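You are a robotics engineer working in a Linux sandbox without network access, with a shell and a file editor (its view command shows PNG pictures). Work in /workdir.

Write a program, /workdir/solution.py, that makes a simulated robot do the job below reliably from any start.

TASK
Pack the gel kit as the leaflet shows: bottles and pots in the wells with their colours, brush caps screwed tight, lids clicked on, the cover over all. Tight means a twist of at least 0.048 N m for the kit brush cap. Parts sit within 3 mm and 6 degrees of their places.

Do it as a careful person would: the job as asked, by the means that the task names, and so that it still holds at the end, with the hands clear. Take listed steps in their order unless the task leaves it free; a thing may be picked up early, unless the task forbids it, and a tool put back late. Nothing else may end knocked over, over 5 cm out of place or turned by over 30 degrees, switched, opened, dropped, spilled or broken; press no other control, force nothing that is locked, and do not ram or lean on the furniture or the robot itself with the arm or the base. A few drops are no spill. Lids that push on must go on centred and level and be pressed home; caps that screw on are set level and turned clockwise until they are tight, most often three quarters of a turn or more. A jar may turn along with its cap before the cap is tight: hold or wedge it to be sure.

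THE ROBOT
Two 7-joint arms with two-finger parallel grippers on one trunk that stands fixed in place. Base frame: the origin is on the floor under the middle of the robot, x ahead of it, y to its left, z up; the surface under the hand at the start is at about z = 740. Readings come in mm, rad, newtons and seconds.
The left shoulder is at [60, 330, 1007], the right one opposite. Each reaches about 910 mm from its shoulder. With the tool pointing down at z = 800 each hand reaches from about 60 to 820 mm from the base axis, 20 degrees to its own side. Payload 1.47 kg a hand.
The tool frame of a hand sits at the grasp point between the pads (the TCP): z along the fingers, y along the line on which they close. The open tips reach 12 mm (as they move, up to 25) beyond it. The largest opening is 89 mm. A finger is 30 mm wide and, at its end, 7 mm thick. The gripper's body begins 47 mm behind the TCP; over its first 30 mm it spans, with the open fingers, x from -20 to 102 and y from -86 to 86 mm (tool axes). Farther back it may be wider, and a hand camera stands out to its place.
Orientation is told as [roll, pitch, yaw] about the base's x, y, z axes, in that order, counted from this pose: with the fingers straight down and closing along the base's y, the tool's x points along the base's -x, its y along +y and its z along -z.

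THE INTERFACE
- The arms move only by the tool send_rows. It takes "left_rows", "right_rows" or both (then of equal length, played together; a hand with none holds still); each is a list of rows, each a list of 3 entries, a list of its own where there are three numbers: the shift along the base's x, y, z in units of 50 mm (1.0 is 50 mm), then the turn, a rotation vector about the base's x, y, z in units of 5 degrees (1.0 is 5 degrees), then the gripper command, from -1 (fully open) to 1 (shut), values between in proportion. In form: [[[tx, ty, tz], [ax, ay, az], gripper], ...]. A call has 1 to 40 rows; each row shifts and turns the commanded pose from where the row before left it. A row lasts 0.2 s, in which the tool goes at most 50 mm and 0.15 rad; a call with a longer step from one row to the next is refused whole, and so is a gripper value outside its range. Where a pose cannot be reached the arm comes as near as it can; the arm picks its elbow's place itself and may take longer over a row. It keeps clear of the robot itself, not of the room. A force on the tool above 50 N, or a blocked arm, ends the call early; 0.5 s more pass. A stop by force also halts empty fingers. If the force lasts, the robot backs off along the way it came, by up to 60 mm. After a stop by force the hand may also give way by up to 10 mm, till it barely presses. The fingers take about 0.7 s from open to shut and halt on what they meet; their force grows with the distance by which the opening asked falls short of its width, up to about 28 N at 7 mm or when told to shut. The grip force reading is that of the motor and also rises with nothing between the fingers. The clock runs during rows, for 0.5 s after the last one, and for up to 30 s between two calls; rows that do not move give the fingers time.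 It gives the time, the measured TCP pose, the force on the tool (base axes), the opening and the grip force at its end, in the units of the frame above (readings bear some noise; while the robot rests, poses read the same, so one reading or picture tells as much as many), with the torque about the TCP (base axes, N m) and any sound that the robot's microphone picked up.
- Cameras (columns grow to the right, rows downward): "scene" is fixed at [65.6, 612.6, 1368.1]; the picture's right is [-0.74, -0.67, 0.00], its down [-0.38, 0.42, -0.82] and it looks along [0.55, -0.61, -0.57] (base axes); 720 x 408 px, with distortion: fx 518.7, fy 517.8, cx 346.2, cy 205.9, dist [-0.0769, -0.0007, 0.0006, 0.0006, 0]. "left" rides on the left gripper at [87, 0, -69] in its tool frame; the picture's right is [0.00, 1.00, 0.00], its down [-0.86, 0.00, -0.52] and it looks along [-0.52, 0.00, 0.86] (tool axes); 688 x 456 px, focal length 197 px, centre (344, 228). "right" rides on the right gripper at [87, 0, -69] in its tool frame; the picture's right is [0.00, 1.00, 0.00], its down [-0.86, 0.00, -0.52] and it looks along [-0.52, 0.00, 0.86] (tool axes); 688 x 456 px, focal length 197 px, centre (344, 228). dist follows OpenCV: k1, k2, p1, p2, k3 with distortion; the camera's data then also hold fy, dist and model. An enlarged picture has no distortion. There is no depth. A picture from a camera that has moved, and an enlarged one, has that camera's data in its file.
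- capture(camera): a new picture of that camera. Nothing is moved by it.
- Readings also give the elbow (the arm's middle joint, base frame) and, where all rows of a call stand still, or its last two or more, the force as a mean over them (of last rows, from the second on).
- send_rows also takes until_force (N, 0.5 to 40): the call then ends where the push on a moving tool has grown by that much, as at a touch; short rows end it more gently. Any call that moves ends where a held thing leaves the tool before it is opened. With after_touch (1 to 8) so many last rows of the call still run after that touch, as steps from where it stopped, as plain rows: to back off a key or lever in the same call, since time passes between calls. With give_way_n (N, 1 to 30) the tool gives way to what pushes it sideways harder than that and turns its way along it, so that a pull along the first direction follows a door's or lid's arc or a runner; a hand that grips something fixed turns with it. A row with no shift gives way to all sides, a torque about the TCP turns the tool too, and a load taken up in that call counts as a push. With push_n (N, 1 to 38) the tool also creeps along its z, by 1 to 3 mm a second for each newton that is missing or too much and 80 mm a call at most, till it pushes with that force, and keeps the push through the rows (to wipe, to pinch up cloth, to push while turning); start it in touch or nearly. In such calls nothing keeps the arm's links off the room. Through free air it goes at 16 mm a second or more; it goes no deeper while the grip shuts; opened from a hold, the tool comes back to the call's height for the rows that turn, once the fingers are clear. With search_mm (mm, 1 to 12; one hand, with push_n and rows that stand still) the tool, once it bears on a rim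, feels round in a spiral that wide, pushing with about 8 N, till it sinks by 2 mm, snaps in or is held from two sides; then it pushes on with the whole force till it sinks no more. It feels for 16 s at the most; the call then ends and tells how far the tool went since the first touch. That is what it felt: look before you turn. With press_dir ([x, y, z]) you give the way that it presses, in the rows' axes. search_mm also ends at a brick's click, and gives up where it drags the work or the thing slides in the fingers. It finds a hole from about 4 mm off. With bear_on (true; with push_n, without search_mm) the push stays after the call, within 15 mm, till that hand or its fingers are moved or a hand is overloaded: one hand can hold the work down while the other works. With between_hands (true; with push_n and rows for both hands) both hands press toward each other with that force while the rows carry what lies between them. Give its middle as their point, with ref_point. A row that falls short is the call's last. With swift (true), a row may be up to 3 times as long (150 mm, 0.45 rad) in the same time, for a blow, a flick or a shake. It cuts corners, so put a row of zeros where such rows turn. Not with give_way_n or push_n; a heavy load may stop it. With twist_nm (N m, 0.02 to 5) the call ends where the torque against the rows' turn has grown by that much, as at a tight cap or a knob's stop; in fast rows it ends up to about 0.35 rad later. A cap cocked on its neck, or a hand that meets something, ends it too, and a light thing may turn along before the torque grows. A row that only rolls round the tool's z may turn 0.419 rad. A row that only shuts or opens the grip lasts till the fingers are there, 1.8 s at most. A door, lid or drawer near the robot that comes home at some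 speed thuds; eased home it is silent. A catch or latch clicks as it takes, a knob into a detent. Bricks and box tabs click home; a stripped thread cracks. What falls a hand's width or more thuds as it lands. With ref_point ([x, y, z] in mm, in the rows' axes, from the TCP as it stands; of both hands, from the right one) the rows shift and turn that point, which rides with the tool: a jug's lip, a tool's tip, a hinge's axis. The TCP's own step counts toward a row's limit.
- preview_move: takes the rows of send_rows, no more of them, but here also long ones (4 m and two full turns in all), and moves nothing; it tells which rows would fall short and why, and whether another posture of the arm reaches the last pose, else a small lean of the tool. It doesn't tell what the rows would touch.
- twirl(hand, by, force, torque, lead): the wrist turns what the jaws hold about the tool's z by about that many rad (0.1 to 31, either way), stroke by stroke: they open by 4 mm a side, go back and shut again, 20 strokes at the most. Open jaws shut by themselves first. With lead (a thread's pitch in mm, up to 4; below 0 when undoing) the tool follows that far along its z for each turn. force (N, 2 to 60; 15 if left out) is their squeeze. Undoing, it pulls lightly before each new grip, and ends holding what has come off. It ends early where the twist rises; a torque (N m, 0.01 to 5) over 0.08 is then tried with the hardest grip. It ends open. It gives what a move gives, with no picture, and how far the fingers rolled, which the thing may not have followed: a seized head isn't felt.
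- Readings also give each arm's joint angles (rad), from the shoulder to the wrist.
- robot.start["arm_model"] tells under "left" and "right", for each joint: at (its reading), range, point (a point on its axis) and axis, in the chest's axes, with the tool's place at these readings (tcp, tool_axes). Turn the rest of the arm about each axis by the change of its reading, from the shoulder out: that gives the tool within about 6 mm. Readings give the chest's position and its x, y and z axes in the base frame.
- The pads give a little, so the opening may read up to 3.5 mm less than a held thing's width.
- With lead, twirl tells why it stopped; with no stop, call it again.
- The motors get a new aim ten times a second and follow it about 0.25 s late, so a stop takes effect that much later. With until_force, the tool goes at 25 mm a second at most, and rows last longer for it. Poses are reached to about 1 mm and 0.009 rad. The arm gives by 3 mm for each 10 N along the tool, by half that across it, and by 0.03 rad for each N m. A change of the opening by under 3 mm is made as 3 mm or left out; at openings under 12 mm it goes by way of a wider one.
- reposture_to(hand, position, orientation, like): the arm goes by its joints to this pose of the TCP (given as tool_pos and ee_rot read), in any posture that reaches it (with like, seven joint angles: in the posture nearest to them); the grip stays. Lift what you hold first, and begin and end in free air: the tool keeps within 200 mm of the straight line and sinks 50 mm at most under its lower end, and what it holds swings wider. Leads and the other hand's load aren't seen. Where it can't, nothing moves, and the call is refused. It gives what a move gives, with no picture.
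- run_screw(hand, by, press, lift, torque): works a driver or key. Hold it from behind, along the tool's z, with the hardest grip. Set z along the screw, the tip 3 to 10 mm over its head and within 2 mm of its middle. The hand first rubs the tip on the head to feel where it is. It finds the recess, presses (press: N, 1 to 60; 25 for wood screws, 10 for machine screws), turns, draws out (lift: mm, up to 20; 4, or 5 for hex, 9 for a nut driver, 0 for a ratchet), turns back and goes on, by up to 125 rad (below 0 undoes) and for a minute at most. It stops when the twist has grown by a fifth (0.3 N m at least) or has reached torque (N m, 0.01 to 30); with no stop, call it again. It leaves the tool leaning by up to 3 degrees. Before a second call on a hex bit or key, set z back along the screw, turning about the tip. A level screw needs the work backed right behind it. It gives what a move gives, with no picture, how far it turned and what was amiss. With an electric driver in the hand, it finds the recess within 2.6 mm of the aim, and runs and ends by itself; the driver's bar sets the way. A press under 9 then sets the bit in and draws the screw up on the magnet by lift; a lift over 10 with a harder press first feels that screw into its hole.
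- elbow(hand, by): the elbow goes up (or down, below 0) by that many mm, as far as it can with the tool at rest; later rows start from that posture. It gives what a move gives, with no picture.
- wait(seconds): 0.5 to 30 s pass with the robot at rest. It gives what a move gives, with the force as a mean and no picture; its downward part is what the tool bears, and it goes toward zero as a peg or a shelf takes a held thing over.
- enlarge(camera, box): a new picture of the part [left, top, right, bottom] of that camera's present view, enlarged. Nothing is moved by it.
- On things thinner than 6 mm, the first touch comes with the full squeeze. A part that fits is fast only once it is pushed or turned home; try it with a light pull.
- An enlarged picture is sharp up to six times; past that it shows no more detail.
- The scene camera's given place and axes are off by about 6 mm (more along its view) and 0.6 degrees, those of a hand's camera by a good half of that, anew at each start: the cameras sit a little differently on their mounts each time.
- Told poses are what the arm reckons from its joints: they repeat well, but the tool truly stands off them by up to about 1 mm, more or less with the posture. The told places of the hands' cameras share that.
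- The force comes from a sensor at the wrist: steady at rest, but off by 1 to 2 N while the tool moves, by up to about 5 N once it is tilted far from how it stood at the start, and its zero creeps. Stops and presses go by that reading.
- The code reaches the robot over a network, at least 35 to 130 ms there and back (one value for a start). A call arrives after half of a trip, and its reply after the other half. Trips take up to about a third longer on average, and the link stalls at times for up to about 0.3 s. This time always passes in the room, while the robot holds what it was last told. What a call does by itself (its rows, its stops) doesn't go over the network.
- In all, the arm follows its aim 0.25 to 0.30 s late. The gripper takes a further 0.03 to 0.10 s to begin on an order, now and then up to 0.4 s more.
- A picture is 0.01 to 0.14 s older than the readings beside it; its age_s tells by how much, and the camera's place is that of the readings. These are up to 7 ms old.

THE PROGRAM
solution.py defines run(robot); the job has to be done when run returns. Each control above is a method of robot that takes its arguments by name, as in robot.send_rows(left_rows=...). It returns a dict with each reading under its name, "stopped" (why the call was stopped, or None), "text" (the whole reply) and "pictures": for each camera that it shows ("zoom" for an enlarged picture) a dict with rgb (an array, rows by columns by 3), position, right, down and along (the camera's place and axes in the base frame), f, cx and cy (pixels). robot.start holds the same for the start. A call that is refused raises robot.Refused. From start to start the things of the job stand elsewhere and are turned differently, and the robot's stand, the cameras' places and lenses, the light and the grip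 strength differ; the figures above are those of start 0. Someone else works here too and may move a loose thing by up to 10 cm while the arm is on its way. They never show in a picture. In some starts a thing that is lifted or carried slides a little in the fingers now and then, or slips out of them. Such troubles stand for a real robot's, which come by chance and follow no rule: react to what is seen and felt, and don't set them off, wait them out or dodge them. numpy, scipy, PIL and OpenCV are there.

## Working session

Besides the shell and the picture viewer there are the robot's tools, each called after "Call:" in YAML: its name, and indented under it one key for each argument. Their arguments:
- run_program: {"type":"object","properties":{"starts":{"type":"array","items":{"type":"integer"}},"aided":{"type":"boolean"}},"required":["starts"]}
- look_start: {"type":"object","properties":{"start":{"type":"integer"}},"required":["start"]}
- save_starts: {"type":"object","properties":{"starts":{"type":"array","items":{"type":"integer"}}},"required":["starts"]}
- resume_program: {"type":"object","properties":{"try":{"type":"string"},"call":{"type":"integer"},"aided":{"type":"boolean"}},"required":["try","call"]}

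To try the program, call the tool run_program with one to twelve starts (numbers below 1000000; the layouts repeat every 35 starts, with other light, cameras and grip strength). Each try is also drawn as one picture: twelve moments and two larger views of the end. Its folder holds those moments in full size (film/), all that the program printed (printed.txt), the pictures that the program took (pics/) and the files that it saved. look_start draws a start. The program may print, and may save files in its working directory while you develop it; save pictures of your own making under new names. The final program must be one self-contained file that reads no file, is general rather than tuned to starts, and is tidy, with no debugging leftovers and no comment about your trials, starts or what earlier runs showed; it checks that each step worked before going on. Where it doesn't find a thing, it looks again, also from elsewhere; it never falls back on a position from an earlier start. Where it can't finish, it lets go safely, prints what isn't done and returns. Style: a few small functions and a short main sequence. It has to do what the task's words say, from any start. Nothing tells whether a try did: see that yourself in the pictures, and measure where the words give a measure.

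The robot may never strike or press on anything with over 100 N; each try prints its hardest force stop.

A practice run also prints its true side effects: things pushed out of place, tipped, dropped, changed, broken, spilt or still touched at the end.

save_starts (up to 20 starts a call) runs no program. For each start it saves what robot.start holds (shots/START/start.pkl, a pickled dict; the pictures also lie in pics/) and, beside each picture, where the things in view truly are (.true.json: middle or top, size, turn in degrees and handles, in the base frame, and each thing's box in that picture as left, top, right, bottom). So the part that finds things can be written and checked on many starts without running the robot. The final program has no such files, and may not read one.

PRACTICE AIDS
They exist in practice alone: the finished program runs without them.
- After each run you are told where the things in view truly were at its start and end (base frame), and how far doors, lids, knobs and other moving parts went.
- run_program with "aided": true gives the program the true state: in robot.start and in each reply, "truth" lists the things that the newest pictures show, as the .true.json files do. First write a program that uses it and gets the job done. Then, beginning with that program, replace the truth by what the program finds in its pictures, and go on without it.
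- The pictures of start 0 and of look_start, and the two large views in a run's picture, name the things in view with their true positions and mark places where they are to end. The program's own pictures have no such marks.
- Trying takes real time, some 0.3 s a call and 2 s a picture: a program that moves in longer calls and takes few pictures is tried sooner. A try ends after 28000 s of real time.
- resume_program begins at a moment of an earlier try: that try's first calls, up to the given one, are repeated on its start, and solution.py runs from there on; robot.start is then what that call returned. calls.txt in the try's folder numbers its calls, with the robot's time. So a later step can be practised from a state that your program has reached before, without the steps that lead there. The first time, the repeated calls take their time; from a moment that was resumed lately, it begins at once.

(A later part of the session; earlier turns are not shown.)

```bash
cd /workdir; cat src/c_vision.py src/d_hands.py
```

```text
# ---------------------------------------------------------------- pictures

class View:
    """One picture, the camera that took it, and the solids that may hide things in it."""

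    def __init__(self, picture, mount_error=np.eye(4), white=(0, 0), solids=()):
        axes = np.c_[picture["right"], picture["down"], picture["along"]]
        self.told = pose(picture["position"])
        self.told[:3, :3] = Rotation.from_matrix(axes).as_matrix()
        self.camera = self.told @ mount_error
        self.eye = self.camera[:3, 3]
        self.focal, self.centre = picture["f"], np.array([picture["cx"], picture["cy"]]) - 0.5
        self.image = cv2.GaussianBlur(picture["rgb"].astype("f4"), (0, 0), 1.0)
        self.white, self.solids, self.maps = white, list(solids), {}

    def pixels(self, points):
        local = apply(inv(self.camera), points)
        return local[..., :2] / local[..., 2:].clip(1) * self.focal + self.centre

    def point_at(self, pixel, z):
        ray = self.camera[:3, :3] @ np.append((pixel - self.centre) / self.focal, 1)
        return self.eye + ray * (z - self.eye[2]) / min(ray[2], -0.05)

    def scale(self, point):
        """Pixels per mm at that point."""
        return self.focal / max(apply(inv(self.camera), point)[2], 20)

    def shows(self, points, solids=()):
        pixels = self.pixels(points)
        seen = ((pixels > 3) & (pixels < np.array(self.image.shape[1::-1]) - 4)).all(1)
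        for frame, prism in self.solids + list(solids) if seen.any() else ():
            back = inv(frame)
            seen &= ~prism.blocks(apply(back, points), apply(back, self.eye))
        return seen

    def tint(self):
        """Per pixel: log red/green, log blue/green and log brightness against the picture's usual one."""
        if "tint" not in self.maps:
            red, green, blue = np.log(self.image + 4).transpose(2, 0, 1)
            light = (red + green + blue) / 3
            self.maps["tint"] = red - green, blue - green, light - np.percentile(light[::4, ::4], 60)
        return self.maps["tint"]

    def likeness(self, colour):
        """Per pixel, from 0 to 1, how well it has that colour."""
        if colour not in self.maps:
            start, end, tolerance = COLOURS[colour]
            red, blue, light = self.tint()
            red, blue = red - float(self.white[0] + start[0]), blue - float(self.white[1] + start[1])
            x, y = end[0] - start[0], end[1] - start[1]
            along = ((red * x + blue * y) / (x * x + y * y)).clip(0, 1)
            darkest, lightest = BRIGHTNESS.get(colour, (-9, 9))
            miss = np.hypot(red - along * x, blue - along * y) / tolerance + abs(light - light.clip(darkest, lightest)) * 5
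            self.maps[colour] = 1 / (1 + miss ** 4)
        return self.maps[colour]

    def edges(self, level):
        """Per pixel of the picture shrunk by 2 ** level and for eight directions, from 0 to 1, how clear an edge it is."""
        if level not in self.maps:
            small = cv2.resize(self.image, None, fx=0.5 ** level, fy=0.5 ** level, interpolation=cv2.INTER_AREA)
            small = np.log(cv2.GaussianBlur(small, (0, 0), 0.6) + 25)
            small += 1.5 * (small - small.mean(2, keepdims=True))
            right, down = (cv2.Sobel(small, -1, x, 1 - x, scale=1 / 8) for x in (1, 0))
            across = np.stack([norm(right * float(np.cos(a)) + down * float(np.sin(a)), axis=2)
                               for a in np.arange(8) * np.pi / 8], -1)
            across = (across - np.roll(across, 4, 2)).clip(0)
            across = (across - cv2.GaussianBlur(across, (0, 0), 3)).clip(0)
            self.maps[level] = cv2.GaussianBlur(np.tanh(across / 0.02), (0, 0), 0.7).astype("f2")
        return self.maps[level]


def sample(image, pixels):
    pixels = np.atleast_2d(pixels).astype("f4").reshape(len(pixels), -1, 2)
    return cv2.remap(image, pixels, None, cv2.INTER_LINEAR, borderMode=cv2.BORDER_REPLICATE)


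def solids_of(things):
    return [(thing.pose, piece) for thing in things for piece in thing.kind.pieces]


def outline(view, kind, where):
    """Points, in the thing's own frame, on the edges that the view should show, and the edges' directions."""
    if kind is TRAY:
        return TRAY_EDGES
    eye, found = apply(inv(where), view.eye), []
    loops = [piece.corners[cv2.convexHull(view.pixels(apply(where, piece.corners)).astype("f4"), returnPoints=False)[:, 0]]
             for piece in kind.pieces]
    for loop in loops + [rim for rim in kind.rims if eye[2] > rim[0, 2] + 10]:
        points, ways = walk(loop, kind.size / 11)
        free = np.ones(len(points), bool)
        for piece in kind.pieces:
            if piece.distance(loop).max() > 0.1:
                free &= ~piece.blocks(points, eye)
        found.append((points[free], ways[free]))
    return [np.vstack(part) for part in zip(*found)]


def normals(view, where, points, ways):
    along = view.pixels(apply(where, points + 0.1 * ways)) - view.pixels(apply(where, points))
    return along[:, ::-1] * [-1, 1] / (norm(along, axis=1, keepdims=True) + 1e-9)


def search(views, thing, guesses, reach, step, solids=()):
    """Slides each guessed pose over level ground. Gives the best match of outline and colour: (score, pose)."""
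    kind, best = thing.kind, (0.0, guesses[0])
    offsets = grid(*[np.arange(-(reach // step), reach // step + 1) * step] * 2, [0])
    body = kind.pieces[0]
    for guess in guesses:
        total, weight = np.zeros(len(offsets)), 0.4
        for view in views:
            points, ways = outline(view, kind, guess)
            seen = view.shows(apply(guess, points), solids)
            if seen.mean() < 0.4:
                continue
            points, ways = points[seen], ways[seen]
            normal = normals(view, guess, points, ways)
            direction = np.rint(np.arctan2(normal[:, 1], normal[:, 0]) * 8 / np.pi).astype(int) % 8
            level = int(np.clip(np.rint(np.log2(step * view.scale(guess[:3, 3]) / 1.7)), 0, 4))
            edges = view.edges(level)
            at = ((view.pixels(apply(guess, points) + offsets[:, None]) + 0.5) / 2 ** level).astype(int)
            at = at.clip(0, np.array(edges.shape[1::-1]) - 1)
            edge = edges[at[..., 1], at[..., 0], direction].mean(1, dtype="f4")
            rim = points[body.distance(points) < 0.1][::2] - body.middle
            inner, outer = (sample(view.likeness(thing.colour), view.pixels(
                apply(guess, body.middle + np.vstack([rim * share for share in shares] + [[0, 0, 0]])) + offsets[:, None]
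            )).mean(1) for shares in ((0.4, 0.8), (1.35,)))
            total += seen.mean() * edge * (0.25 + 0.75 * (inner * 1.3).clip(0, 1)) * (1 - 0.5 * outer)
            weight += seen.mean()
        if total.max() / weight > best[0]:
            best = total.max() / weight, shifted(guess, offsets[total.argmax()])
    return best


def match_edges(view, kind, where, reach, solids):
    """The outline's points that have an edge nearby, that edge's pixels and normals, and how many were looked for."""
    points, ways = outline(view, kind, where)
    seen = view.shows(apply(where, points), solids)
    points, ways = points[seen], ways[seen]
    if not len(points):
        return points, points[:, :2], points[:, :2], 0
    pixels, normal = view.pixels(apply(where, points)), normals(view, where, points, ways)
    steps = np.arange(-reach - 1.5, reach + 1.6, 0.5)
    lines = pixels[:, None] + steps[:, None] * normal[:, None]
    profile = sum(sample(view.image, lines + side * normal[:, None, ::-1] * [1, -1]) for side in (-2, 0, 2)) / 3
    slope = profile[:, 2:] - profile[:, :-2]
    slope = slope.sum(2).clip(0) / 1.7 if kind is TRAY else norm(slope, axis=2)
    before, here, after, steps = slope[:, :-2], slope[:, 1:-1], slope[:, 2:], steps[2:-2]
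    merit = (here >= after) * (here > before) * (here > 1.5) * np.sqrt(here) * np.exp(-0.5 * (steps / reach) ** 2)
    pick = np.arange(len(points)), merit.argmax(1)
    offset = steps[pick[1]] + 0.25 * (before - after)[pick] / (before - 2 * here + after)[pick].clip(None, -1e-6)
    found = merit[pick] > 0
    return points[found], (pixels + offset[:, None] * normal)[found], normal[found], len(points)


def refine(views, kind, place, spread, reach, solids=()):
    """Fits the parameters of place(view, parameters), a pose, so that the outline lies on the pictures' edges.

    The spread tells how far from zero each is expected, the reach how many pixels off an edge may be.
    Gives the parameters and the share of the outline that found its edge.
    """
    spread, values = np.array(spread, float), np.zeros(len(spread))
    for span in [*np.geomspace(max(reach, 3), 2.5, 3 + int(reach / 5)), 2.5]:
        matches = [match_edges(view, kind, place(view, values), span, solids) for view in views]

        def misses(trial):
            return np.concatenate([((view.pixels(apply(place(view, trial), points)) - hits) * normal).sum(1)
                                   for view, (points, hits, normal, _) in zip(views, matches)])

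        miss = misses(values)
        slopes = np.stack([misses(values + nudge) - miss for nudge in 0.01 * np.eye(len(values))], 1) / 0.01
        change = np.zeros(len(values))
        for _ in range(5):
            weighted = slopes.T * 0.2 / (1 + ((miss + slopes @ change) / (span / 2.5)) ** 2) ** 2
            change = -np.linalg.solve(weighted @ slopes + np.diag(spread ** -2), weighted @ miss + values / spread ** 2)
        values = values + change
    return values, (abs(misses(values)) < 1.5).sum() / max(sum(match[3] for match in matches), 15)


def adjust(views, kind, guess, spread, reach, solids=(), axes=np.eye(3)):
    """Refines a pose by shifts along and turns about the given axes; the reach is in mm. Gives (share, pose)."""
    centre = pose(kind.pieces[0].middle)

    def place(_, values):
        return moved(guess @ centre, axes @ values[:3], axes @ values[3:]) @ inv(centre)

    reach *= max(view.scale(guess[:3, 3]) for view in views)
    values, share = refine(views, kind, place, np.clip(spread, 1e-3, None), reach, solids)
    return share, place(None, values)


def spot_tray(view, step=3):
    """The tray's rough pose, by matching its pattern of wells with the picture seen from above: (score, pose)."""
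    def detail(image):
        return cv2.GaussianBlur(image, (0, 0), 0.7) - cv2.GaussianBlur(image, (0, 0), 4)

    places = grid(np.arange(150, 1000, step), np.arange(-500, 500, step), [TABLE + TRAY_TOP])
    places = places.reshape(len(np.unique(places[:, 0])), -1, 3)
    above = detail(np.log(sample(view.image[..., 1], view.pixels(places)) + 15))
    best, half = (0.0, None), 114 // step
    for yaw in range(-180, 180, 4):
        pattern = np.full((2 * half + 1,) * 2, 0.6, "f4")
        for loop, shade in [(TRAY.unseen[0].face, 0), (TRAY.pieces[0].face, 1)] + [(hole, 0.2) for hole in HOLES]:
            corners = (apply(pose(yaw=yaw), loop)[:, 1::-1] / step + half) * 16
            cv2.fillConvexPoly(pattern, corners.astype("i4"), shade, shift=4)
        _, score, _, (column, row) = cv2.minMaxLoc(cv2.matchTemplate(above, detail(pattern), cv2.TM_CCOEFF_NORMED))
        if score > best[0]:
            best = score, pose((*places[row + half, column + half, :2], TABLE), yaw=yaw)
    return best


def blobs(views, thing, z):
    """Places at that height where the pictures show a patch of the thing's colour, the clearest first."""
    found = []
    for view in views:
        size = np.sort(thing.kind.pieces[0].half)[1:].mean() * view.scale(view.point_at(view.centre, z)) / 4
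        likeness = cv2.resize(view.likeness(thing.colour), None, fx=0.25, fy=0.25, interpolation=cv2.INTER_AREA)
        patch = cv2.GaussianBlur(likeness, (0, 0), 0.6 * size) - 0.7 * cv2.GaussianBlur(likeness, (0, 0), 1.5 * size)
        peaks = (patch == cv2.dilate(patch, np.ones((5, 5)))) & (patch > 0.05)
        found += [(patch[row, column], view.point_at(np.array([column, row]) * 4 + 1.5, z))
                  for row, column in np.argwhere(peaks)]
    places = []
    for _, place in sorted(found, key=lambda blob: -blob[0]):
        if all(norm(place - other) > 0.5 * thing.kind.size for other in places):
            places.append(place)
    return places


# ---------------------------------------------------------------- the hands

DOWN = pose(pitch=180)
MOUNT = pose((86.62, 0, -69.97), pitch=-31.1) @ pose(yaw=90)
WIDE_OPEN = 88.7
UPPER_ARM, FOREARM, WRIST_OFFSET, WRIST_HEIGHT = 297.7, 351.1, 76, 247
HAND_BODY = [Prism(50, 86, 5, -80, -47), Prism(86, 96, 30, -220, -77), Prism(34, 56, 3, -128, -62, centre=(-41, 0)),
             Prism(49, 40, 3, -103, -52, centre=(86.5, 0)), Prism(90, 40, 3, -135, -80, centre=(65, 0)),
             cylinder(242, -295, -200)]


def tool_pose(at, pitch, yaw):
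    """The hand pointing down; a positive pitch lifts the camera's side."""
    return pose(at, 0, pitch, yaw) @ DOWN


def fingertip(opening):
    """How far the tips stand beyond the TCP."""
    return np.sqrt(55 ** 2 - (opening / 2 - 9) ** 2) - 29.6


@lru_cache(None)
def fingers(opening):
    tip = fingertip(opening)
    return [Prism(30, thickness, 0, tip - high, tip - low, centre=(0, side * (opening + thickness) / 2))
            for thickness, low, high in ((7.5, 0, 20), (14, 20, 48)) for side in (1, -1)
            ] + [Prism(24, opening + 84, 0, -100, tip - 48)]


class Hand:
    """One arm with its gripper and camera. The load is the thing it holds, the hold that thing's pose in the tool frame."""

    def __init__(self, robot, side):
        self.robot, self.side, self.sign = robot, side, 1 if side == "left" else -1
        self.shoulder = np.array([60, 330 * self.sign, 1007.0])
        self.home, self.home_joints = tool_pose((300, 450 * self.sign, 1020), 20, 180), None
        self.opening, self.heard = WIDE_OPEN, ""
        self.load, self.hold, self.held_gap = None, None, 0.0
        self.mount_error, self.white, self.awkward = np.eye(4), (0, 0), []
        self.read(robot.start)

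    def read(self, reply):
        told = {name: reply[f"{self.side}_{name}"] for name in ("tool_pos", "ee_rot", "finger_gap", "joint angles")}
        self.pose = pose(told["tool_pos"], *np.degrees(told["ee_rot"])) @ DOWN
        self.gap, self.joints = told["finger_gap"], np.array(told["joint angles"])
        self.force, self.torque = (np.array(reply[f"{self.side}_{name}"]) for name in ("force", "torque"))
        self.heard += "".join(line for line in reply.get("text", "").splitlines() if line.startswith("heard"))

    def bearing(self, point):
        return heading(point - self.shoulder)

    def angles(self, tool):
        """Roll, pitch and yaw, the yaw on the turn of the wrist that has the camera pointing away from the shoulder."""
        x, y, z = tool[2, :3] * [-1, 1, -1]
        bearing = self.bearing(tool[:3, 3])
        return heading((z, y)), heading((np.hypot(y, z), -x)), bearing + (heading(-tool[:3, 0]) - bearing) % 360

    def wrist(self, tool):
        """The wrist's place, counted from the shoulder."""
        back = tool[:3, 3] - WRIST_HEIGHT * tool[:3, 2] - self.shoulder
        across = back - (back @ tool[:3, 2]) * tool[:3, 2]
        return back - WRIST_OFFSET * across / (norm(across) + 1e-6)

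    def slack(self, tool):
        """How much farther the arm could stretch."""
        return UPPER_ARM + FOREARM - norm(self.wrist(tool))

    def bend(self, tool):
        """From 0 to 1, how far the tool is from the forearm's line and from the side where the wrist flips over."""
        wrist = self.wrist(tool)
        at_wrist = np.arccos(np.clip((FOREARM ** 2 + wrist @ wrist - UPPER_ARM ** 2) / (2 * FOREARM * norm(wrist)), -1, 1))
        droop = np.degrees(at_wrist - np.arcsin(wrist[2] / norm(wrist))) + 13
        _, aside, up = tool[:3, 2] @ pose(pitch=droop, yaw=heading(wrist))[:3, :3]
        return np.hypot(aside, min(up, 0))

    def strain(self, tool):
        """How uneasy a pose is for this arm; infinite where it can't be taken."""
        roll, pitch, yaw = self.angles(tool)
        place, slack = tool[:3, 3], self.slack(tool)
        twist = yaw - self.bearing(place) - 180
        if not 8 < slack < 480 or abs(twist) > 145 or abs(roll) > 15 or not -42 < pitch < 72:
            return np.inf
        cramped = max(slack - 380, 0) / 30 + max(-place[1] * self.sign, 0) / 120
        failed = sum(norm(place - other[:3, 3]) < 90 and norm((tool - other)[:3, :3]) < 0.6 for other in self.awkward)
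        return ((twist / 100) ** 4 + abs(twist) / 200 + abs(pitch) / 20 + max(35 - slack, 0) / 15
                + max(0.45 - self.bend(tool), 0) * 7 + cramped + 3 * failed)

    def drawn_in(self, tool):
        """The pose brought toward the shoulder as far as the arm's reach demands."""
        inward = (self.shoulder - tool[:3, 3]) * [1, 1, 0]
        for _ in range(5):
            tool = shifted(tool, inward / norm(inward) * max(7 - self.slack(tool), 0))
        return tool

    def path(self, stops, step=28, turn=7):
        """Poses from the present one through the stops."""
        marks = [np.r_[tool[:3, 3], self.angles(tool)] for tool in [self.pose, *stops]]
        poses = [self.pose]
        for start, end in zip(marks, marks[1:]):
            count = int(max(norm((end - start)[:3]) / step, norm((end - start)[3:]) / turn)) + 1
            poses += [pose(mark[:3], *mark[3:]) @ DOWN for mark in np.linspace(start, end, count + 1)[1:]]
        return poses

    def rows(self, path):
        steps = [difference(start, end) for start, end in zip(path, path[1:])]
        return {f"{self.side}_rows": [[(by / 50).tolist(), (turn / 5).tolist(), float(1 - 2 * self.opening / WIDE_OPEN)]
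                                      for by, turn in steps]}

    def can_follow(self, path):
        sparse = path[:-1:len(path) // 40 + 1] + path[-1:]
        return "fall short" not in self.robot.preview_move(**self.rows(sparse))["text"]

    def follow(self, path, **guard):
        """Moves along the path; tells whether it got to the end without being stopped."""
        for first in range(0, len(path) - 1, 40):
            reply = self.robot.send_rows(**self.rows(path[first:first + 41]), **guard)
            self.read(reply)
            if self.load and self.gap < self.held_gap - 2:
                self.load = None
                raise Setback("the part slipped out of the fingers")
            if reply["stopped"]:
                return False
        return True

    def go(self, *stops):
        if not self.follow(self.path(stops)):
            raise Setback("the hand was stopped on its way")

    def lower(self, by, step=2.0, force=3.0):
        """Goes straight down until it touches something; tells whether it did."""
        return not self.follow([raised(self.pose, -depth) for depth in spaced(0, by, step)], until_force=force)

    def grip(self, opening):
        self.load, self.opening = None, float(np.clip(opening, 0, WIDE_OPEN))
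        self.follow([self.pose] * 2)

    def unwind(self):
        """Rolls the wrist away from its stop."""
        way = np.sign(self.robot.start["arm_model"][self.side]["axis"][6][2])
        self.follow([self.pose @ pose(yaw=yaw) for yaw in np.linspace(0, 0.8 * way * np.degrees(self.joints[6]), 21)])

    def view(self, target, half):
        """An enlarged picture that reaches about that far above and below the target."""
        whole = self.robot.start["pictures"][self.side]
        size = np.array(whole["rgb"].shape[1::-1])
        x, y, depth = apply(inv(self.pose @ MOUNT @ self.mount_error), target)
        reach = np.clip(half * whole["f"] / max(depth, 20), size[1] / 12, size[1] / 2) * size / size[1]
        middle = np.clip(np.array([x, y]) / max(depth, 20) * whole["f"] + size / 2, reach, size - reach)
        box = [int(edge) for edge in np.rint(np.r_[middle - reach, middle + reach])]
        view = View(self.robot.enlarge(camera=self.side, box=box)["pictures"]["zoom"], self.mount_error, self.white)
        self.pose = view.told @ inv(MOUNT)
        view.solids = [(self.pose, piece) for piece in fingers(round(self.gap))]
        return view
```

```bash
cd /workdir; cat src/e_routes.py src/f_find.py
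```

```text
# ---------------------------------------------------------------- getting about

CRUISE = TABLE + 110
MARGIN = 2.0


class Bench:
    """The hands and all that is known to stand on the table."""

    def __init__(self, robot):
        self.hands = [Hand(robot, "left"), Hand(robot, "right")]
        self.tray, self.leaflet = Thing(TRAY, ""), Thing(LEAFLET, "paper")
        self.parts, self.done = [], []

    def things(self, *others):
        """All whose place is known, apart from the given ones."""
        return [thing for thing in [self.tray, self.leaflet, *self.parts] if thing.pose is not None and thing not in others]

    def obstacles(self, *others):
        return np.vstack([np.zeros((0, 3))] + [apply(thing.pose, thing.kind.skin) for thing in self.things(*others)])

    def move_tray(self, to):
        for part in self.parts:
            if part.seat:
                part.pose = to @ inv(self.tray.pose) @ part.pose
        self.tray.pose = to

    def floor(self, point):
        """The height of the tray's top or of the table at that place."""
        level = apply(inv(self.tray.pose), point) * [1, 1, 0] + TRAY.pieces[0].middle
        return TABLE + TRAY_TOP * (TRAY.pieces[0].distance(level) < 0)


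def clearance(obstacles, frame, pieces):
    """The least distance from the pieces, set in that frame, to the obstacles and the table."""
    near = apply(inv(frame), obstacles[norm(obstacles - frame[:3, 3], axis=1) < 340])
    return min(min(piece.distance(near).min(initial=99), apply(frame, piece.corners)[:, 2].min() - TABLE + 1)
               for piece in pieces)


def hand_clearance(obstacles, tool, opening):
    return clearance(obstacles, tool, fingers(round(opening)) + HAND_BODY)


def route(bench, hand, goal):
    """A free path to the goal: up, across and down again, drawn back toward the robot where need be."""
    obstacles = bench.obstacles(hand.load)
    carried = hand.load.kind.pieces + hand.load.kind.unseen if hand.load else []
    hanging = norm(apply(hand.hold, hand.load.kind.skin)[:, 2:], axis=1).max() if hand.load else 30

    def room(tool):
        return min([hand_clearance(obstacles, tool, hand.gap)] + [clearance(obstacles, tool @ hand.hold, [piece]) for piece in carried])

    least = min(8, room(hand.pose) - 1, room(goal) - 1)
    for back, higher in product((0, 100, 200), (0, 60, 140)):
        tops = [raised(tool, max(CRUISE + hanging + higher - tool[2, 3], 0)) for tool in (hand.pose, goal)]
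        detour = [shifted(top, (-np.clip(top[0, 3] - 300, 0, back), 0, 0)) for top in tops if back]
        path = [hand.pose] + [hand.drawn_in(tool) for tool in hand.path([tops[0], *detour, tops[1], goal])[1:-1]] + [goal]
        if all(room(tool) > least for tool in path):
            return path
    raise Setback("there is no free way for the hand")


def park(bench, hand):
    """Takes the hand to its home at the side, and sets the arm's joints right if they have wandered."""
    if norm(hand.pose - hand.home) > 10:
        hand.follow(route(bench, hand, hand.home))
    if hand.home_joints is None:
        hand.home_joints = hand.joints
    if abs(hand.joints - hand.home_joints).max() > 1.2:
        hand.read(hand.robot.reposture_to(hand=hand.side, position=hand.home[:3, 3].tolist(), like=hand.home_joints.tolist(),
                                          orientation=[0, np.radians(20), np.pi]))


def travel(bench, hand, goal, then=0):
    """Takes the hand to the goal, from where it can still go down by so much. The other hand stands aside."""
    park(bench, bench.hands[hand is bench.hands[0]])
    for _ in range(2):
        path = route(bench, hand, goal)
        if hand.can_follow(path + [raised(goal, -then)]):
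            if hand.follow(path) and norm(hand.pose - goal) < 6:
                return
            break
        park(bench, hand)
    hand.awkward.append(goal)
    raise Setback("the arm can't get there")


def easiest(bench, options, opening):
    """Of the options (hand, tool pose, cost), the easiest one that has room: (hand, tool pose)."""
    obstacles = bench.obstacles()
    for cost, hand, tool in sorted(((cost + hand.strain(tool), hand, tool) for hand, tool, cost in options), key=lambda o: o[0]):
        if cost < np.inf and hand_clearance(obstacles, tool, opening) > MARGIN:
            return hand, tool
    raise Setback("no hand has room there")


def look(bench, hands, target, eyes, half, twist=0):
    """A picture of the target, from the easiest of the eyes (counted from the target) or from as near to one as can be."""
    def options():
        for hand, eye, back, pitch, turn in product(hands, eyes, range(0, 300, 60), range(0, 51, 10), range(-90, 91, 30)):
            bearing = hand.bearing(target)
            tool = tool_pose((0, 0, 0), pitch, bearing + 180 + turn)
            tool[:3, 3] = target + eye - back * pose(yaw=bearing)[:3, 0] - apply(tool, MOUNT[:3, 3])
            x, y, depth = apply(inv(tool @ MOUNT), target)
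            askew = np.hypot(heading((depth, x)) / 2, heading((depth, y)) + 16) / max(35 - heading((depth, half)), 6)
            if askew < 1.7:
                yield hand, tool, 1.5 * askew ** 2 + back / 25 + abs(turn - twist) / 30

    hand, tool = easiest(bench, options(), WIDE_OPEN)
    travel(bench, hand, tool)
    if hand.opening < WIDE_OPEN:
        hand.grip(WIDE_OPEN)
    return hand.view(target, half)


# ---------------------------------------------------------------- finding things

def find_tray(bench, hand):
    """Looks over the table from several places until the tray shows, and notes its rough pose."""
    for ahead, aside in product((580, 460, 700), (0, 200, -200)):
        score, place = spot_tray(look(bench, [hand], np.array([ahead, aside, TABLE]), [(-60, 40 * hand.sign, 460)], 260))
        if score > 0.35:
            return bench.move_tray(place)
    raise Setback("the tray is nowhere to be seen")


def find_leaflet(bench, views):
    """The leaflet stands behind the tray and is the one tall thing that the hands have to keep off."""
    guesses = [bench.tray.pose @ pose((220, 0, 0), yaw=yaw) @ LEAFLET.stances[0][0] for yaw in range(-15, 16, 3)]
    place = search(views, bench.leaflet, guesses, 160, 10)[1]
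    bench.leaflet.pose = adjust(views, LEAFLET, place, (20, 20, 0, 0, 0, 3), 12)[1]


def calibrate(bench, hand):
    """Learns how the camera sits on its mount, and the tray's exact pose, from three pictures of the tray."""
    tray = bench.tray.pose
    views = [look(bench, [hand], bench.tray.middle, [(x, y, 240)], 100, twist)
             for x, y, twist in ((0, -30, -60), (-70, 30 * hand.sign, 0), (0, 30, 60))]

    def error(values):
        return pose(values[4:7], *values[7:10]) @ np.diag([1, 1, 1 + values[10] / 100, 1])

    def place(view, values):
        return view.told @ inv(view.told @ error(values)) @ tray @ pose(values[:3], yaw=values[3])

    values, share = refine(views, TRAY, place, (15, 15, 0.5, 3, 5, 5, 5, 0.7, 0.7, 0.7, 0.5), 30)
    if share < 0.6:
        raise Setback("the tray's pictures don't agree")
    bench.move_tray(tray @ pose((*values[:2], 0), yaw=values[3]))
    strip = apply(place(views[1], values), grid([-33], spaced(-85, 85, 5), [TRAY_TOP]))
    hand.white = [np.median(sample(tint, views[1].pixels(strip))) for tint in views[1].tint()[:2]]
    hand.mount_error = error(values)


def settle(views, thing, guesses, reach, step, solids):
    """The best pose near the guesses for a thing that rests on level ground: (score, pose)."""
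    place = search(views, thing, guesses, reach, step, solids)[1]
    place = adjust(views, thing.kind, place, (3, 3, 0, 0, 0, 8), 1.2 * step, solids)[1]
    return search(views, thing, [place], 1, 1, solids)[0], place


def sightings(bench, views, kind, colour, stances):
    """Every place where the pictures may show such a thing: (score, thing)."""
    solids, step = solids_of(bench.things()), max(2.5, kind.size / 20)
    for number, (stance, span) in enumerate(stances):
        middle = apply(stance, kind.pieces[0].middle)
        places = [place for place in blobs(views, Thing(kind, colour), TABLE + middle[2])
                  if (number or len(stances) > 1 or bench.floor(place) == TABLE)
                  and any(view.shows(raised(pose(place), TRAY_TOP)[None, :3, 3], solids)[0] for view in views)]
        for place in places[:12]:
            place = place + [0, 0, bench.floor(place) - TABLE]
            near = [view for view in views if view.shows(place[None])[0]]
            guesses = [pose(place, yaw=yaw) @ pose(-middle) @ stance
                       for yaw in np.arange(0, max(span, 1), np.clip(300 / kind.size, 5, 15))]
            if near:
                score, found = settle(near, Thing(kind, colour), guesses, max(5 * step, kind.size / 2), step, solids)
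                yield score * (0.9 if number else 1), Thing(kind, colour, found)


def overlap(one, other):
    if {one.kind, other.kind} == {RACK, BOARD}:
        return False
    return any(b.kind.pieces[0].distance(apply(inv(b.pose), apply(a.pose, a.kind.skin))).min() < -2
               for a, b in ((one, other), (other, one)))


def identify(bench, views, upset):
    """Replaces the loose things by the best set of sightings that don't overlap. Upset things may lie any way up."""
    bench.parts = [part for part in bench.parts if part.seat]
    wanted = Counter([(seat.kind, seat.colour) for seat in SEATS] + [(RACK, "wood"), (REST, "wood")])
    wanted -= Counter((part.kind, part.colour) for part in bench.parts)
    found = [sighting for kind, colour in wanted
             for sighting in sightings(bench, views, kind, colour, kind.stances if upset else kind.stances[:1])]
    for score, thing in sorted(found, key=lambda sighting: -sighting[0]):
        if score > 0.15 and wanted[thing.kind, thing.colour] and not any(overlap(thing, other) for other in bench.parts):
            wanted[thing.kind, thing.colour] -= 1
            bench.parts.append(thing)


def survey(bench, attempt=0):
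    """Looks over the whole table, from other places at each attempt, and finds the loose things anew."""
    views, shift = [], 45 * np.array([np.sin(2 * attempt), np.sin(5 * attempt), 0])
    for hand in bench.hands:
        for ahead, aside in ((-150, 110), (20, 110), (190, 110), (190, 370), (20, 370), (-150, 370)):
            target = bench.tray.pose[:3, 3] + [ahead, aside * hand.sign, 0] + shift
            views.append(look(bench, [hand], target, [(0, 0, 420)], 190))
    find_leaflet(bench, views)
    identify(bench, views, attempt > 0)


def confirm(bench, views, thing, reach=12):
    """Makes sure by close pictures that the thing is about where it was thought to be, and notes its exact pose."""
    centre = pose(thing.middle)
    guesses = [centre @ pose(yaw=yaw) @ inv(centre) @ thing.pose for yaw in (0, -7, 7)]
    score, place = settle(views, thing, guesses, reach, 1.5, solids_of(bench.things(thing)))
    if score < 0.2:
        raise Setback("a part is not where it was seen")
    thing.pose = place


def label_signs(view, bottle):
    """For each side of the bottle, how much of its colour is missing at the label's height; nan where it can't be seen."""
    def colourfulness(points):
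        return norm([np.median(sample(tint, view.pixels(points))) - white for tint, white in zip(view.tint(), view.white)])

    signs = np.full(4, np.nan)
    for side, turn in enumerate(turns(4)):
        face = bottle.pose @ turn
        towards = apply(inv(face), view.eye) - [-13, 0, 19]
        label, glass = (apply(face, grid([-13], spaced(-7, 7, 1), spaced(low, high, 1))) for low, high in ((16, 22), (5, 10)))
        if -towards[0] / norm(towards) > 0.2 and view.shows(label).all():
            signs[side] = 1 - colourfulness(label) / colourfulness(glass)
    return signs


def find_label(bench, bottle):
    """Looks at the bottle's corners until the label shows or three sides are bare; turns its pose so the label is at -x."""
    signs = np.full(4, np.nan)
    for _ in range(4):
        unknown = np.isnan(signs)
        corners = [side for side in range(4) if unknown[side] or unknown[(side + 1) % 4]]
        eyes = [(bottle.pose @ turns(4)[side])[:3, :3] @ [-85, -85, 200] for side in corners]
        view = look(bench, bench.hands, bottle.middle, eyes, 45)
        confirm(bench, [view], bottle)
        signs = np.fmax(signs, label_signs(view, bottle))
        if (signs > 0.4).any() or np.isnan(signs).sum() <= 1:
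            bottle.pose, bottle.label_known = bottle.pose @ turns(4)[np.nan_to_num(signs, nan=0.4).argmax()], True
            return
    raise Setback("the bottle's label can't be seen")
```

```bash
cd /workdir; cat src/g_plan.py src/h_job.py
```

```text
# ---------------------------------------------------------------- planning

PITCHES = (-30, -20, -10, 0, 10, 20, 30, 45, 60)
PAD_SPOTS = grid(np.arange(-14, 15, 2), [0], np.arange(-14, 22))


@dataclass(eq=False)
class Plan:
    """A way to move a part: the grasp in the part's frame, the part's pose in the shut hand, and where it goes."""
    cost: float
    hand: Hand = None
    part: Thing = None
    grip: Grip = None
    grasp: np.ndarray = None
    hold: np.ndarray = None
    opening: float = 0.0
    seat: Seat = None


def hover(kind):
    """How far above its place a part is approached from."""
    return 100 if kind is COVER else 55


def pad_cover(grip, where, tool):
    """For each spot of the pads that could lie on the grip's middle, the share of the grip that the pads then cover."""
    zone = grid(*[np.linspace(-1, 1, 9) if half else [0] for half in grip.half])
    weights = 1 - (zone ** 2).sum(1) / 5
    x, _, z = ((zone * grip.half) @ where[:3, :3].T @ tool[:3, :3]).T
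    covered = (abs(x + PAD_SPOTS[:, :1]) < 14.5) & (abs(PAD_SPOTS[:, 2:] - z - 18) < 17.5)
    return covered @ weights / weights.sum() - 0.003 * abs(PAD_SPOTS[:, 0]) - 0.002 * abs(PAD_SPOTS[:, 2] - 10)


def keeps_off(bench, grip, where, tool):
    """For each spot of the pads, whether the fingertips then stay clear of what the part stands on."""
    middle = apply(where, grip.middle)
    floor = max(bench.floor(middle), where[2, 3] + grip.floor if grip.floor else 0)
    return middle[2] + (PAD_SPOTS * [-1, 0, 1]) @ tool[2, :3] - 15 * abs(tool[2, 0]) > floor + 2.4


def proposals(bench, part, goals):
    """Plans that the arms can reach, for goals (seat, pose, cost); whether there is room is not yet asked."""
    back = inv(part.pose)
    for grip, pitch in product(part.kind.grips, PITCHES):
        axis, middle = part.pose[:3, :3] @ grip.axis, apply(part.pose, grip.middle)
        if abs(axis[2]) > 0.15:
            continue
        aligned = tool_pose(middle, pitch, heading(axis) - 90)
        merit = pad_cover(grip, part.pose, aligned) * keeps_off(bench, grip, part.pose, aligned)
        for seat, goal, extra in goals:
            placed = goal @ back @ aligned
            merits = merit * keeps_off(bench, grip, goal, placed)
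            if placed[2, 2] > -0.3 or merits.max() < 0.15:
                continue
            spot = pose(PAD_SPOTS[merits.argmax()] * [-1, 0, 1] - [0, 0, fingertip(grip.width)])
            for hand in bench.hands:
                cost = extra + grip.cost + 3 * (1 - merits.max()) + hand.strain(raised(placed @ spot, hover(part.kind)))
                for skew in grip.skews if cost < np.inf else ():
                    grasp = tool_pose(middle, pitch, heading(axis) - 90 + skew) @ spot
                    total = cost + abs(skew) / 4 + hand.strain(raised(grasp, hover(part.kind)))
                    if total < np.inf:
                        yield Plan(total, hand, part, grip, back @ grasp, inv(aligned @ spot) @ part.pose,
                                   min(grip.width + 12 + 1.1 * abs(skew), WIDE_OPEN), seat), goal


def released(grip):
    return min(grip.width + 9, WIDE_OPEN)


def best_plan(bench, part, goals, ignore=None):
    """The cheapest plan that has room at both ends; its cost is infinite if there is none."""
    obstacles, best, known = bench.obstacles(part, ignore), Plan(np.inf), {}

    def crowding(tool, opening):
        key = tool.round(1).tobytes(), opening
        if key not in known:
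            room = hand_clearance(obstacles, tool, opening)
            known[key] = max(8 - room, 0) / 3 if room > MARGIN else np.inf
        return known[key]

    for plan, goal in sorted(proposals(bench, part, goals), key=lambda proposal: proposal[0].cost):
        if plan.cost >= best.cost:
            break
        plan.cost += crowding(part.pose @ plan.grasp, plan.opening)
        if plan.cost < best.cost:
            plan.cost += crowding(goal @ inv(plan.hold), released(plan.grip))
            best = plan if plan.cost < best.cost else best
    return best


def seat_goals(bench, seat):
    return [(seat, bench.tray.pose @ seat.pose @ twin, 0) for twin in seat.kind.twins]


def free_spots(bench, part, count=6):
    """Clear places on the table, among the other things and near the robot, where the part can be set down."""
    others = np.array([thing.middle[:2] for thing in bench.things(bench.leaflet)], "f4")
    hull, obstacles = cv2.convexHull(others), bench.obstacles(part)[:, :2]
    room = norm(part.kind.skin[:, :2], axis=1).max() + 40
    spots = [spot for spot in grid(np.arange(250, 750, 25), np.arange(-450, 451, 25))
             if cv2.pointPolygonTest(hull, tuple(spot), False) > 0 and norm(obstacles - spot, axis=1).min() > room]
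    chosen = []
    for spot in sorted(spots, key=lambda spot: norm((spot - [450, 0]) * [1, 0.4])):
        if all(norm(spot - other) > 90 for other in chosen):
            chosen.append(spot)
    return chosen[:count]


def rests(bench, part):
    """Ways to set the part down on free spots, as seats."""
    for spot, (stance, span) in product(free_spots(bench, part), part.kind.stances):
        middle = apply(stance, part.kind.pieces[0].middle) * [1, 1, 0]
        for yaw in range(0, 360, 30) if span else [0]:
            place = pose((*spot, TABLE), yaw=yaw) @ pose(-middle) @ stance
            yield Seat("", part.kind, part.colour, inv(bench.tray.pose) @ place, 0)


def detours(bench, part, seat):
    """Goals on free spots, each with the cost of going on from there to the seat."""
    goals = []
    for rest in rests(bench, part):
        there = Thing(part.kind, part.colour, bench.tray.pose @ rest.pose)
        onward = best_plan(bench, there, seat_goals(bench, seat)[::2], part).cost
        goals += [(rest, goal, onward + 2) for _, goal, _ in seat_goals(bench, rest) if onward < np.inf]
    return sorted(goals, key=lambda goal: goal[2])[:400]


def plan_for(bench, parts, seat):
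    """The best plan that takes one of the parts to the seat or, failing that, to a spot from where it can go there."""
    plans = [best_plan(bench, part, seat_goals(bench, seat)) for part in parts]
    if parts and min(plan.cost for plan in plans) > 14:
        goals = detours(bench, parts[0], seat)
        plans += [best_plan(bench, part, goals) for part in parts]
    plan = min(plans, key=lambda plan: plan.cost, default=Plan(np.inf))
    if plan.cost == np.inf:
        raise Setback("no part for it is in sight and in reach")
    return plan


# ---------------------------------------------------------------- handling

TIGHT = 0.06
THREAD_PITCH = 2.5
NUDGES = [(0, 0, 0)] + [radius * pose(yaw=yaw)[:3, 0] for radius, step in ((0.9, 60), (1.8, 45)) for yaw in range(0, 360, step)]


def pick(bench, plan):
    hand, part, lift = plan.hand, plan.part, hover(plan.part.kind)
    travel(bench, hand, raised(part.pose @ plan.grasp, lift), lift)
    hand.grip(plan.opening)
    confirm(bench, [hand.view(part.middle, part.kind.size + 22)], part)
    grasp = part.pose @ plan.grasp
    if hand_clearance(bench.obstacles(part), grasp, plan.opening) < 1:
        raise Setback("there is no room for the fingers")
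    hand.go(raised(grasp, lift))
    if hand.lower(lift, step=4):
        hand.awkward.append(grasp)
        raise Setback("the fingers met something")
    hand.grip(plan.grip.width - 8)
    if not -3.6 < hand.gap - plan.grip.width < 2:
        raise Setback("the fingers did not close on the part")
    hand.load, hand.hold, hand.held_gap = part, plan.hold, hand.gap
    hand.go(raised(hand.pose, lift))


def check_hold(bench, hand, view):
    """Measures how the part sits in the fingers; where the picture doesn't fit the known hold, it has slid."""
    kind, axes, expected = hand.load.kind, hand.pose[:3, :3], hand.pose @ hand.hold
    share, place = adjust([view], kind, expected, (1.5, 1, 0.5, 0.3, 0.5, 0.3), 2, axes=axes)
    if share < 0.6:
        guesses = [moved(expected, axes @ [x, 0, z], turn * axes[:, 1]) for x, z, turn in product((0, -4, 4), (0, 4), (0, -8, 8))]
        slid = max((adjust([view], kind, guess, (3, 1, 2, 0.3, 3, 0.3), 2.5, axes=axes) for guess in guesses), key=lambda fit: fit[0])
        share, place = slid if slid[0] > share + 0.2 else (share, place)
    if share > 0.25:
        hand.hold = inv(hand.pose) @ place


def check_tray(bench, view, solids):
    """Follows small moves of the tray. Gives its pose as this picture has it, height included."""
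    share, place = adjust([view], TRAY, bench.tray.pose, (3, 3, 0.7, 0.1, 0.1, 0.7), 4, solids)
    if share < 0.4:
        raise Setback("the tray is not where it was seen")
    bench.move_tray(pose((*place[:2, 3], TABLE), yaw=heading(place[:, 0])))
    return place


def best_twin(bench, hand, seat, grip):
    """The seat's pose, in the tray's frame, that is easiest to reach with the part as it is held."""
    obstacles = bench.obstacles(hand.load)

    def cost(twin):
        tool = bench.tray.pose @ seat.pose @ twin @ inv(hand.hold)
        strain = hand.strain(raised(tool, hover(seat.kind)))
        room = hand_clearance(obstacles, tool, released(grip)) if strain < np.inf else 0
        return strain + max(8 - room, 0) / 3 if room > 0.5 else np.inf

    least, twin = min(((cost(twin), twin) for twin in seat.kind.twins), key=lambda option: option[0])
    if least == np.inf:
        raise Setback("the part can't be put there as it is held")
    return seat.pose @ twin


def line_up(bench, hand, seat, goal):
    """Brings the held part close above its seat, by pictures that show both. Gives the part's height above the seat."""
    for _ in range(4):
        view = hand.view((hand.pose @ hand.hold)[:3, 3] if seat.kind is not COVER else hand.pose[:3, 3], 55)
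        check_hold(bench, hand, view)
        hand.load.pose = hand.pose @ hand.hold
        tray = check_tray(bench, view, solids_of(bench.things(bench.tray))) if seat.depth else bench.tray.pose
        aim = raised(tray @ goal @ inv(hand.hold), seat.depth + 5)
        by, turn = difference(hand.load.pose, aim @ hand.hold)
        hand.go(aim)
        if norm(by[:2]) < 0.6 and norm(turn) < 1 and abs(by[2]) < 3 or not seat.depth:
            break
    return seat.depth + 5


def insert(hand, seat, height):
    """Lowers the part until it bears; where it stops on the rim, tries again a little to the side."""
    top = hand.pose[2, 3]
    for nudge in np.diff(NUDGES, axis=0):
        if hand.lower(height + 6, step=1.5) and top - hand.pose[2, 3] > height - seat.play:
            return
        lifted = raised(hand.pose, top - hand.pose[2, 3])
        hand.go(lifted, shifted(lifted, nudge))
    raise Setback("the part does not go in")


def put(bench, hand, seat, grip):
    part, lift = hand.load, hover(hand.load.kind)
    goal = best_twin(bench, hand, seat, grip)
    travel(bench, hand, raised(bench.tray.pose @ goal @ inv(hand.hold), seat.depth + 18), seat.depth + 18)
    insert(hand, seat, line_up(bench, hand, seat, goal))
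    hand.grip(released(grip))
    part.pose = bench.tray.pose @ goal
    hand.go(raised(hand.pose, lift))
    confirm(bench, [hand.view(part.middle, part.kind.size + 22)], part, 3)
    part.seat = seat if seat.depth else None


def screw(bench, cap):
    """Turns the cap clockwise, stroke by stroke, until the wrist feels that it is tight."""
    top, opening, obstacles = apply(cap.pose, (0, 0, 41)), 29, bench.obstacles(cap)

    def arcs():
        for hand, pitch, half in product(bench.hands, range(0, 31, 5), (90, 60, 40, 25)):
            arc = [tool_pose(top, pitch, hand.bearing(top) + 180 + twist) for twist in spaced(-half, half, 5)[::-1]]
            if all(hand_clearance(obstacles, tool, opening) > MARGIN for tool in arc[::4]):
                yield max(hand.strain(raised(tool, 25)) for tool in arc) + pitch / 5 + 90 / half, hand, arc

    cost, hand, arc = min(arcs(), key=lambda option: option[0], default=(np.inf, None, None))
    if cost == np.inf:
        raise Setback("no hand can turn the cap")
    travel(bench, hand, raised(arc[0], 35), 35)
    hand.grip(opening)
    before = cap.middle
    confirm(bench, [hand.view(cap.middle, 40)], cap, 3)
    hand.go(raised(shifted(arc[0], cap.middle - before), 35))
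    if hand.lower(35, step=4):
        raise Setback("the fingers met something")
    stroke, turned = 5 * (len(arc) - 1), 0
    while turned < 1100:
        hand.grip(9)
        if not 13 < hand.gap < 19:
            raise Setback("the cap is not between the fingers")
        rest, start = hand.torque[2], hand.pose
        stopped = not hand.follow([raised(tool, -THREAD_PITCH * 5 * step / 360) for step, tool in enumerate(arc)], twist_nm=TIGHT)
        twist = hand.torque[2] - rest
        turned += -difference(start, hand.pose)[1][2] if stopped else stroke
        hand.grip(opening)
        if stopped:
            hand.go(raised(hand.pose, 40))
            if turned < 200:
                raise Setback("the cap jams")
            return
        hand.follow(arc[::-1])
    raise Setback("the cap does not get tight")


def press(bench, lid):
    """Presses on the middle of the lid with the fingertips until it snaps home."""
    top, opening = apply(lid.pose, (0, 0, 11)), 14

    def options():
        for hand, pitch, twist in product(bench.hands, range(0, 31, 5), range(-90, 91, 30)):
            tips = tool_pose(top, pitch, hand.bearing(top) + 180 + twist)
            yield hand, raised(tips @ pose((15 * (pitch > 0), 0, -fingertip(opening))), 20), pitch / 3

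    hand, tool = easiest(bench, options(), opening)
    travel(bench, hand, raised(tool, 15), 40)
    hand.grip(opening)
    hand.heard, rest = "", hand.force[2]
    hand.lower(42, step=3)
    for _ in range(25):
        if "snap" in hand.heard or hand.force[2] - rest > 43:
            break
        hand.follow([hand.pose, raised(hand.pose, -2)])
    hand.go(raised(tool, 30))
    if "snap" not in hand.heard:
        raise Setback("the lid does not click")


# ---------------------------------------------------------------- the job

def deliver(bench, seat):
    """Takes the handiest fitting part to the seat, setting it down on the way if it needs another grasp."""
    for _ in range(4):
        if any(part.seat is seat for part in bench.parts):
            return next(part for part in bench.parts if part.seat is seat)
        parts = [part for part in bench.parts if (part.kind, part.colour, part.seat) == (seat.kind, seat.colour, None)]
        for part in parts:
            if part.kind is BOTTLE and not part.label_known:
                find_label(bench, part)
        plan = plan_for(bench, parts, seat)
        pick(bench, plan)
        try:
            put(bench, plan.hand, plan.seat, plan.grip)
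        except Setback:
            let_go(bench, plan)
            raise
    raise Setback("the part needs too many grasps")


def let_go(bench, plan):
    """Sets a part that is still held back down on the table."""
    for rest in list(rests(bench, plan.part)) if plan.hand.load else ():
        try:
            return put(bench, plan.hand, rest, plan.grip)
        except Setback:
            if not plan.hand.load:
                return


def clear_hands(bench):
    for hand in bench.hands:
        if hand.load:
            hand.lower(hand.pose[2, 3] - TABLE, step=4)
        if hand.gap < WIDE_OPEN - 10:
            hand.grip(hand.gap + 8)
        park(bench, hand)


def get_ready(bench):
    for hand in bench.hands:
        hand.unwind()
        park(bench, hand)
    for hand in bench.hands:
        find_tray(bench, hand)
        calibrate(bench, hand)
    survey(bench)


def pack(bench, seats, setbacks):
    """Fills the seats of one step of the leaflet; after a setback it looks anew and tries another seat first."""
    waiting = list(seats)
    while waiting:
        seat = waiting.pop(0)
        try:
            part = deliver(bench, seat)
            if seat.kind in (CAP, LID):
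                (screw if seat.kind is CAP else press)(bench, part)
            bench.done.append(seat)
        except Setback as setback:
            print(f"{seat.name}: {setback}")
            setbacks.append(setback)
            if len(setbacks) > 4:
                raise
            waiting.append(seat)
            clear_hands(bench)
            survey(bench, len(setbacks))


def run(robot):
    bench, setbacks = Bench(robot), []
    try:
        get_ready(bench)
        for seats in STEPS:
            pack(bench, seats, setbacks)
    except (Setback, robot.Refused) as reason:
        print(f"Gave up: {reason}")
    clear_hands(bench)
    missing = [seat.name for seat in SEATS if seat not in bench.done]
    print("Not done: " + ", ".join(missing) if missing else "The kit is packed.")
```

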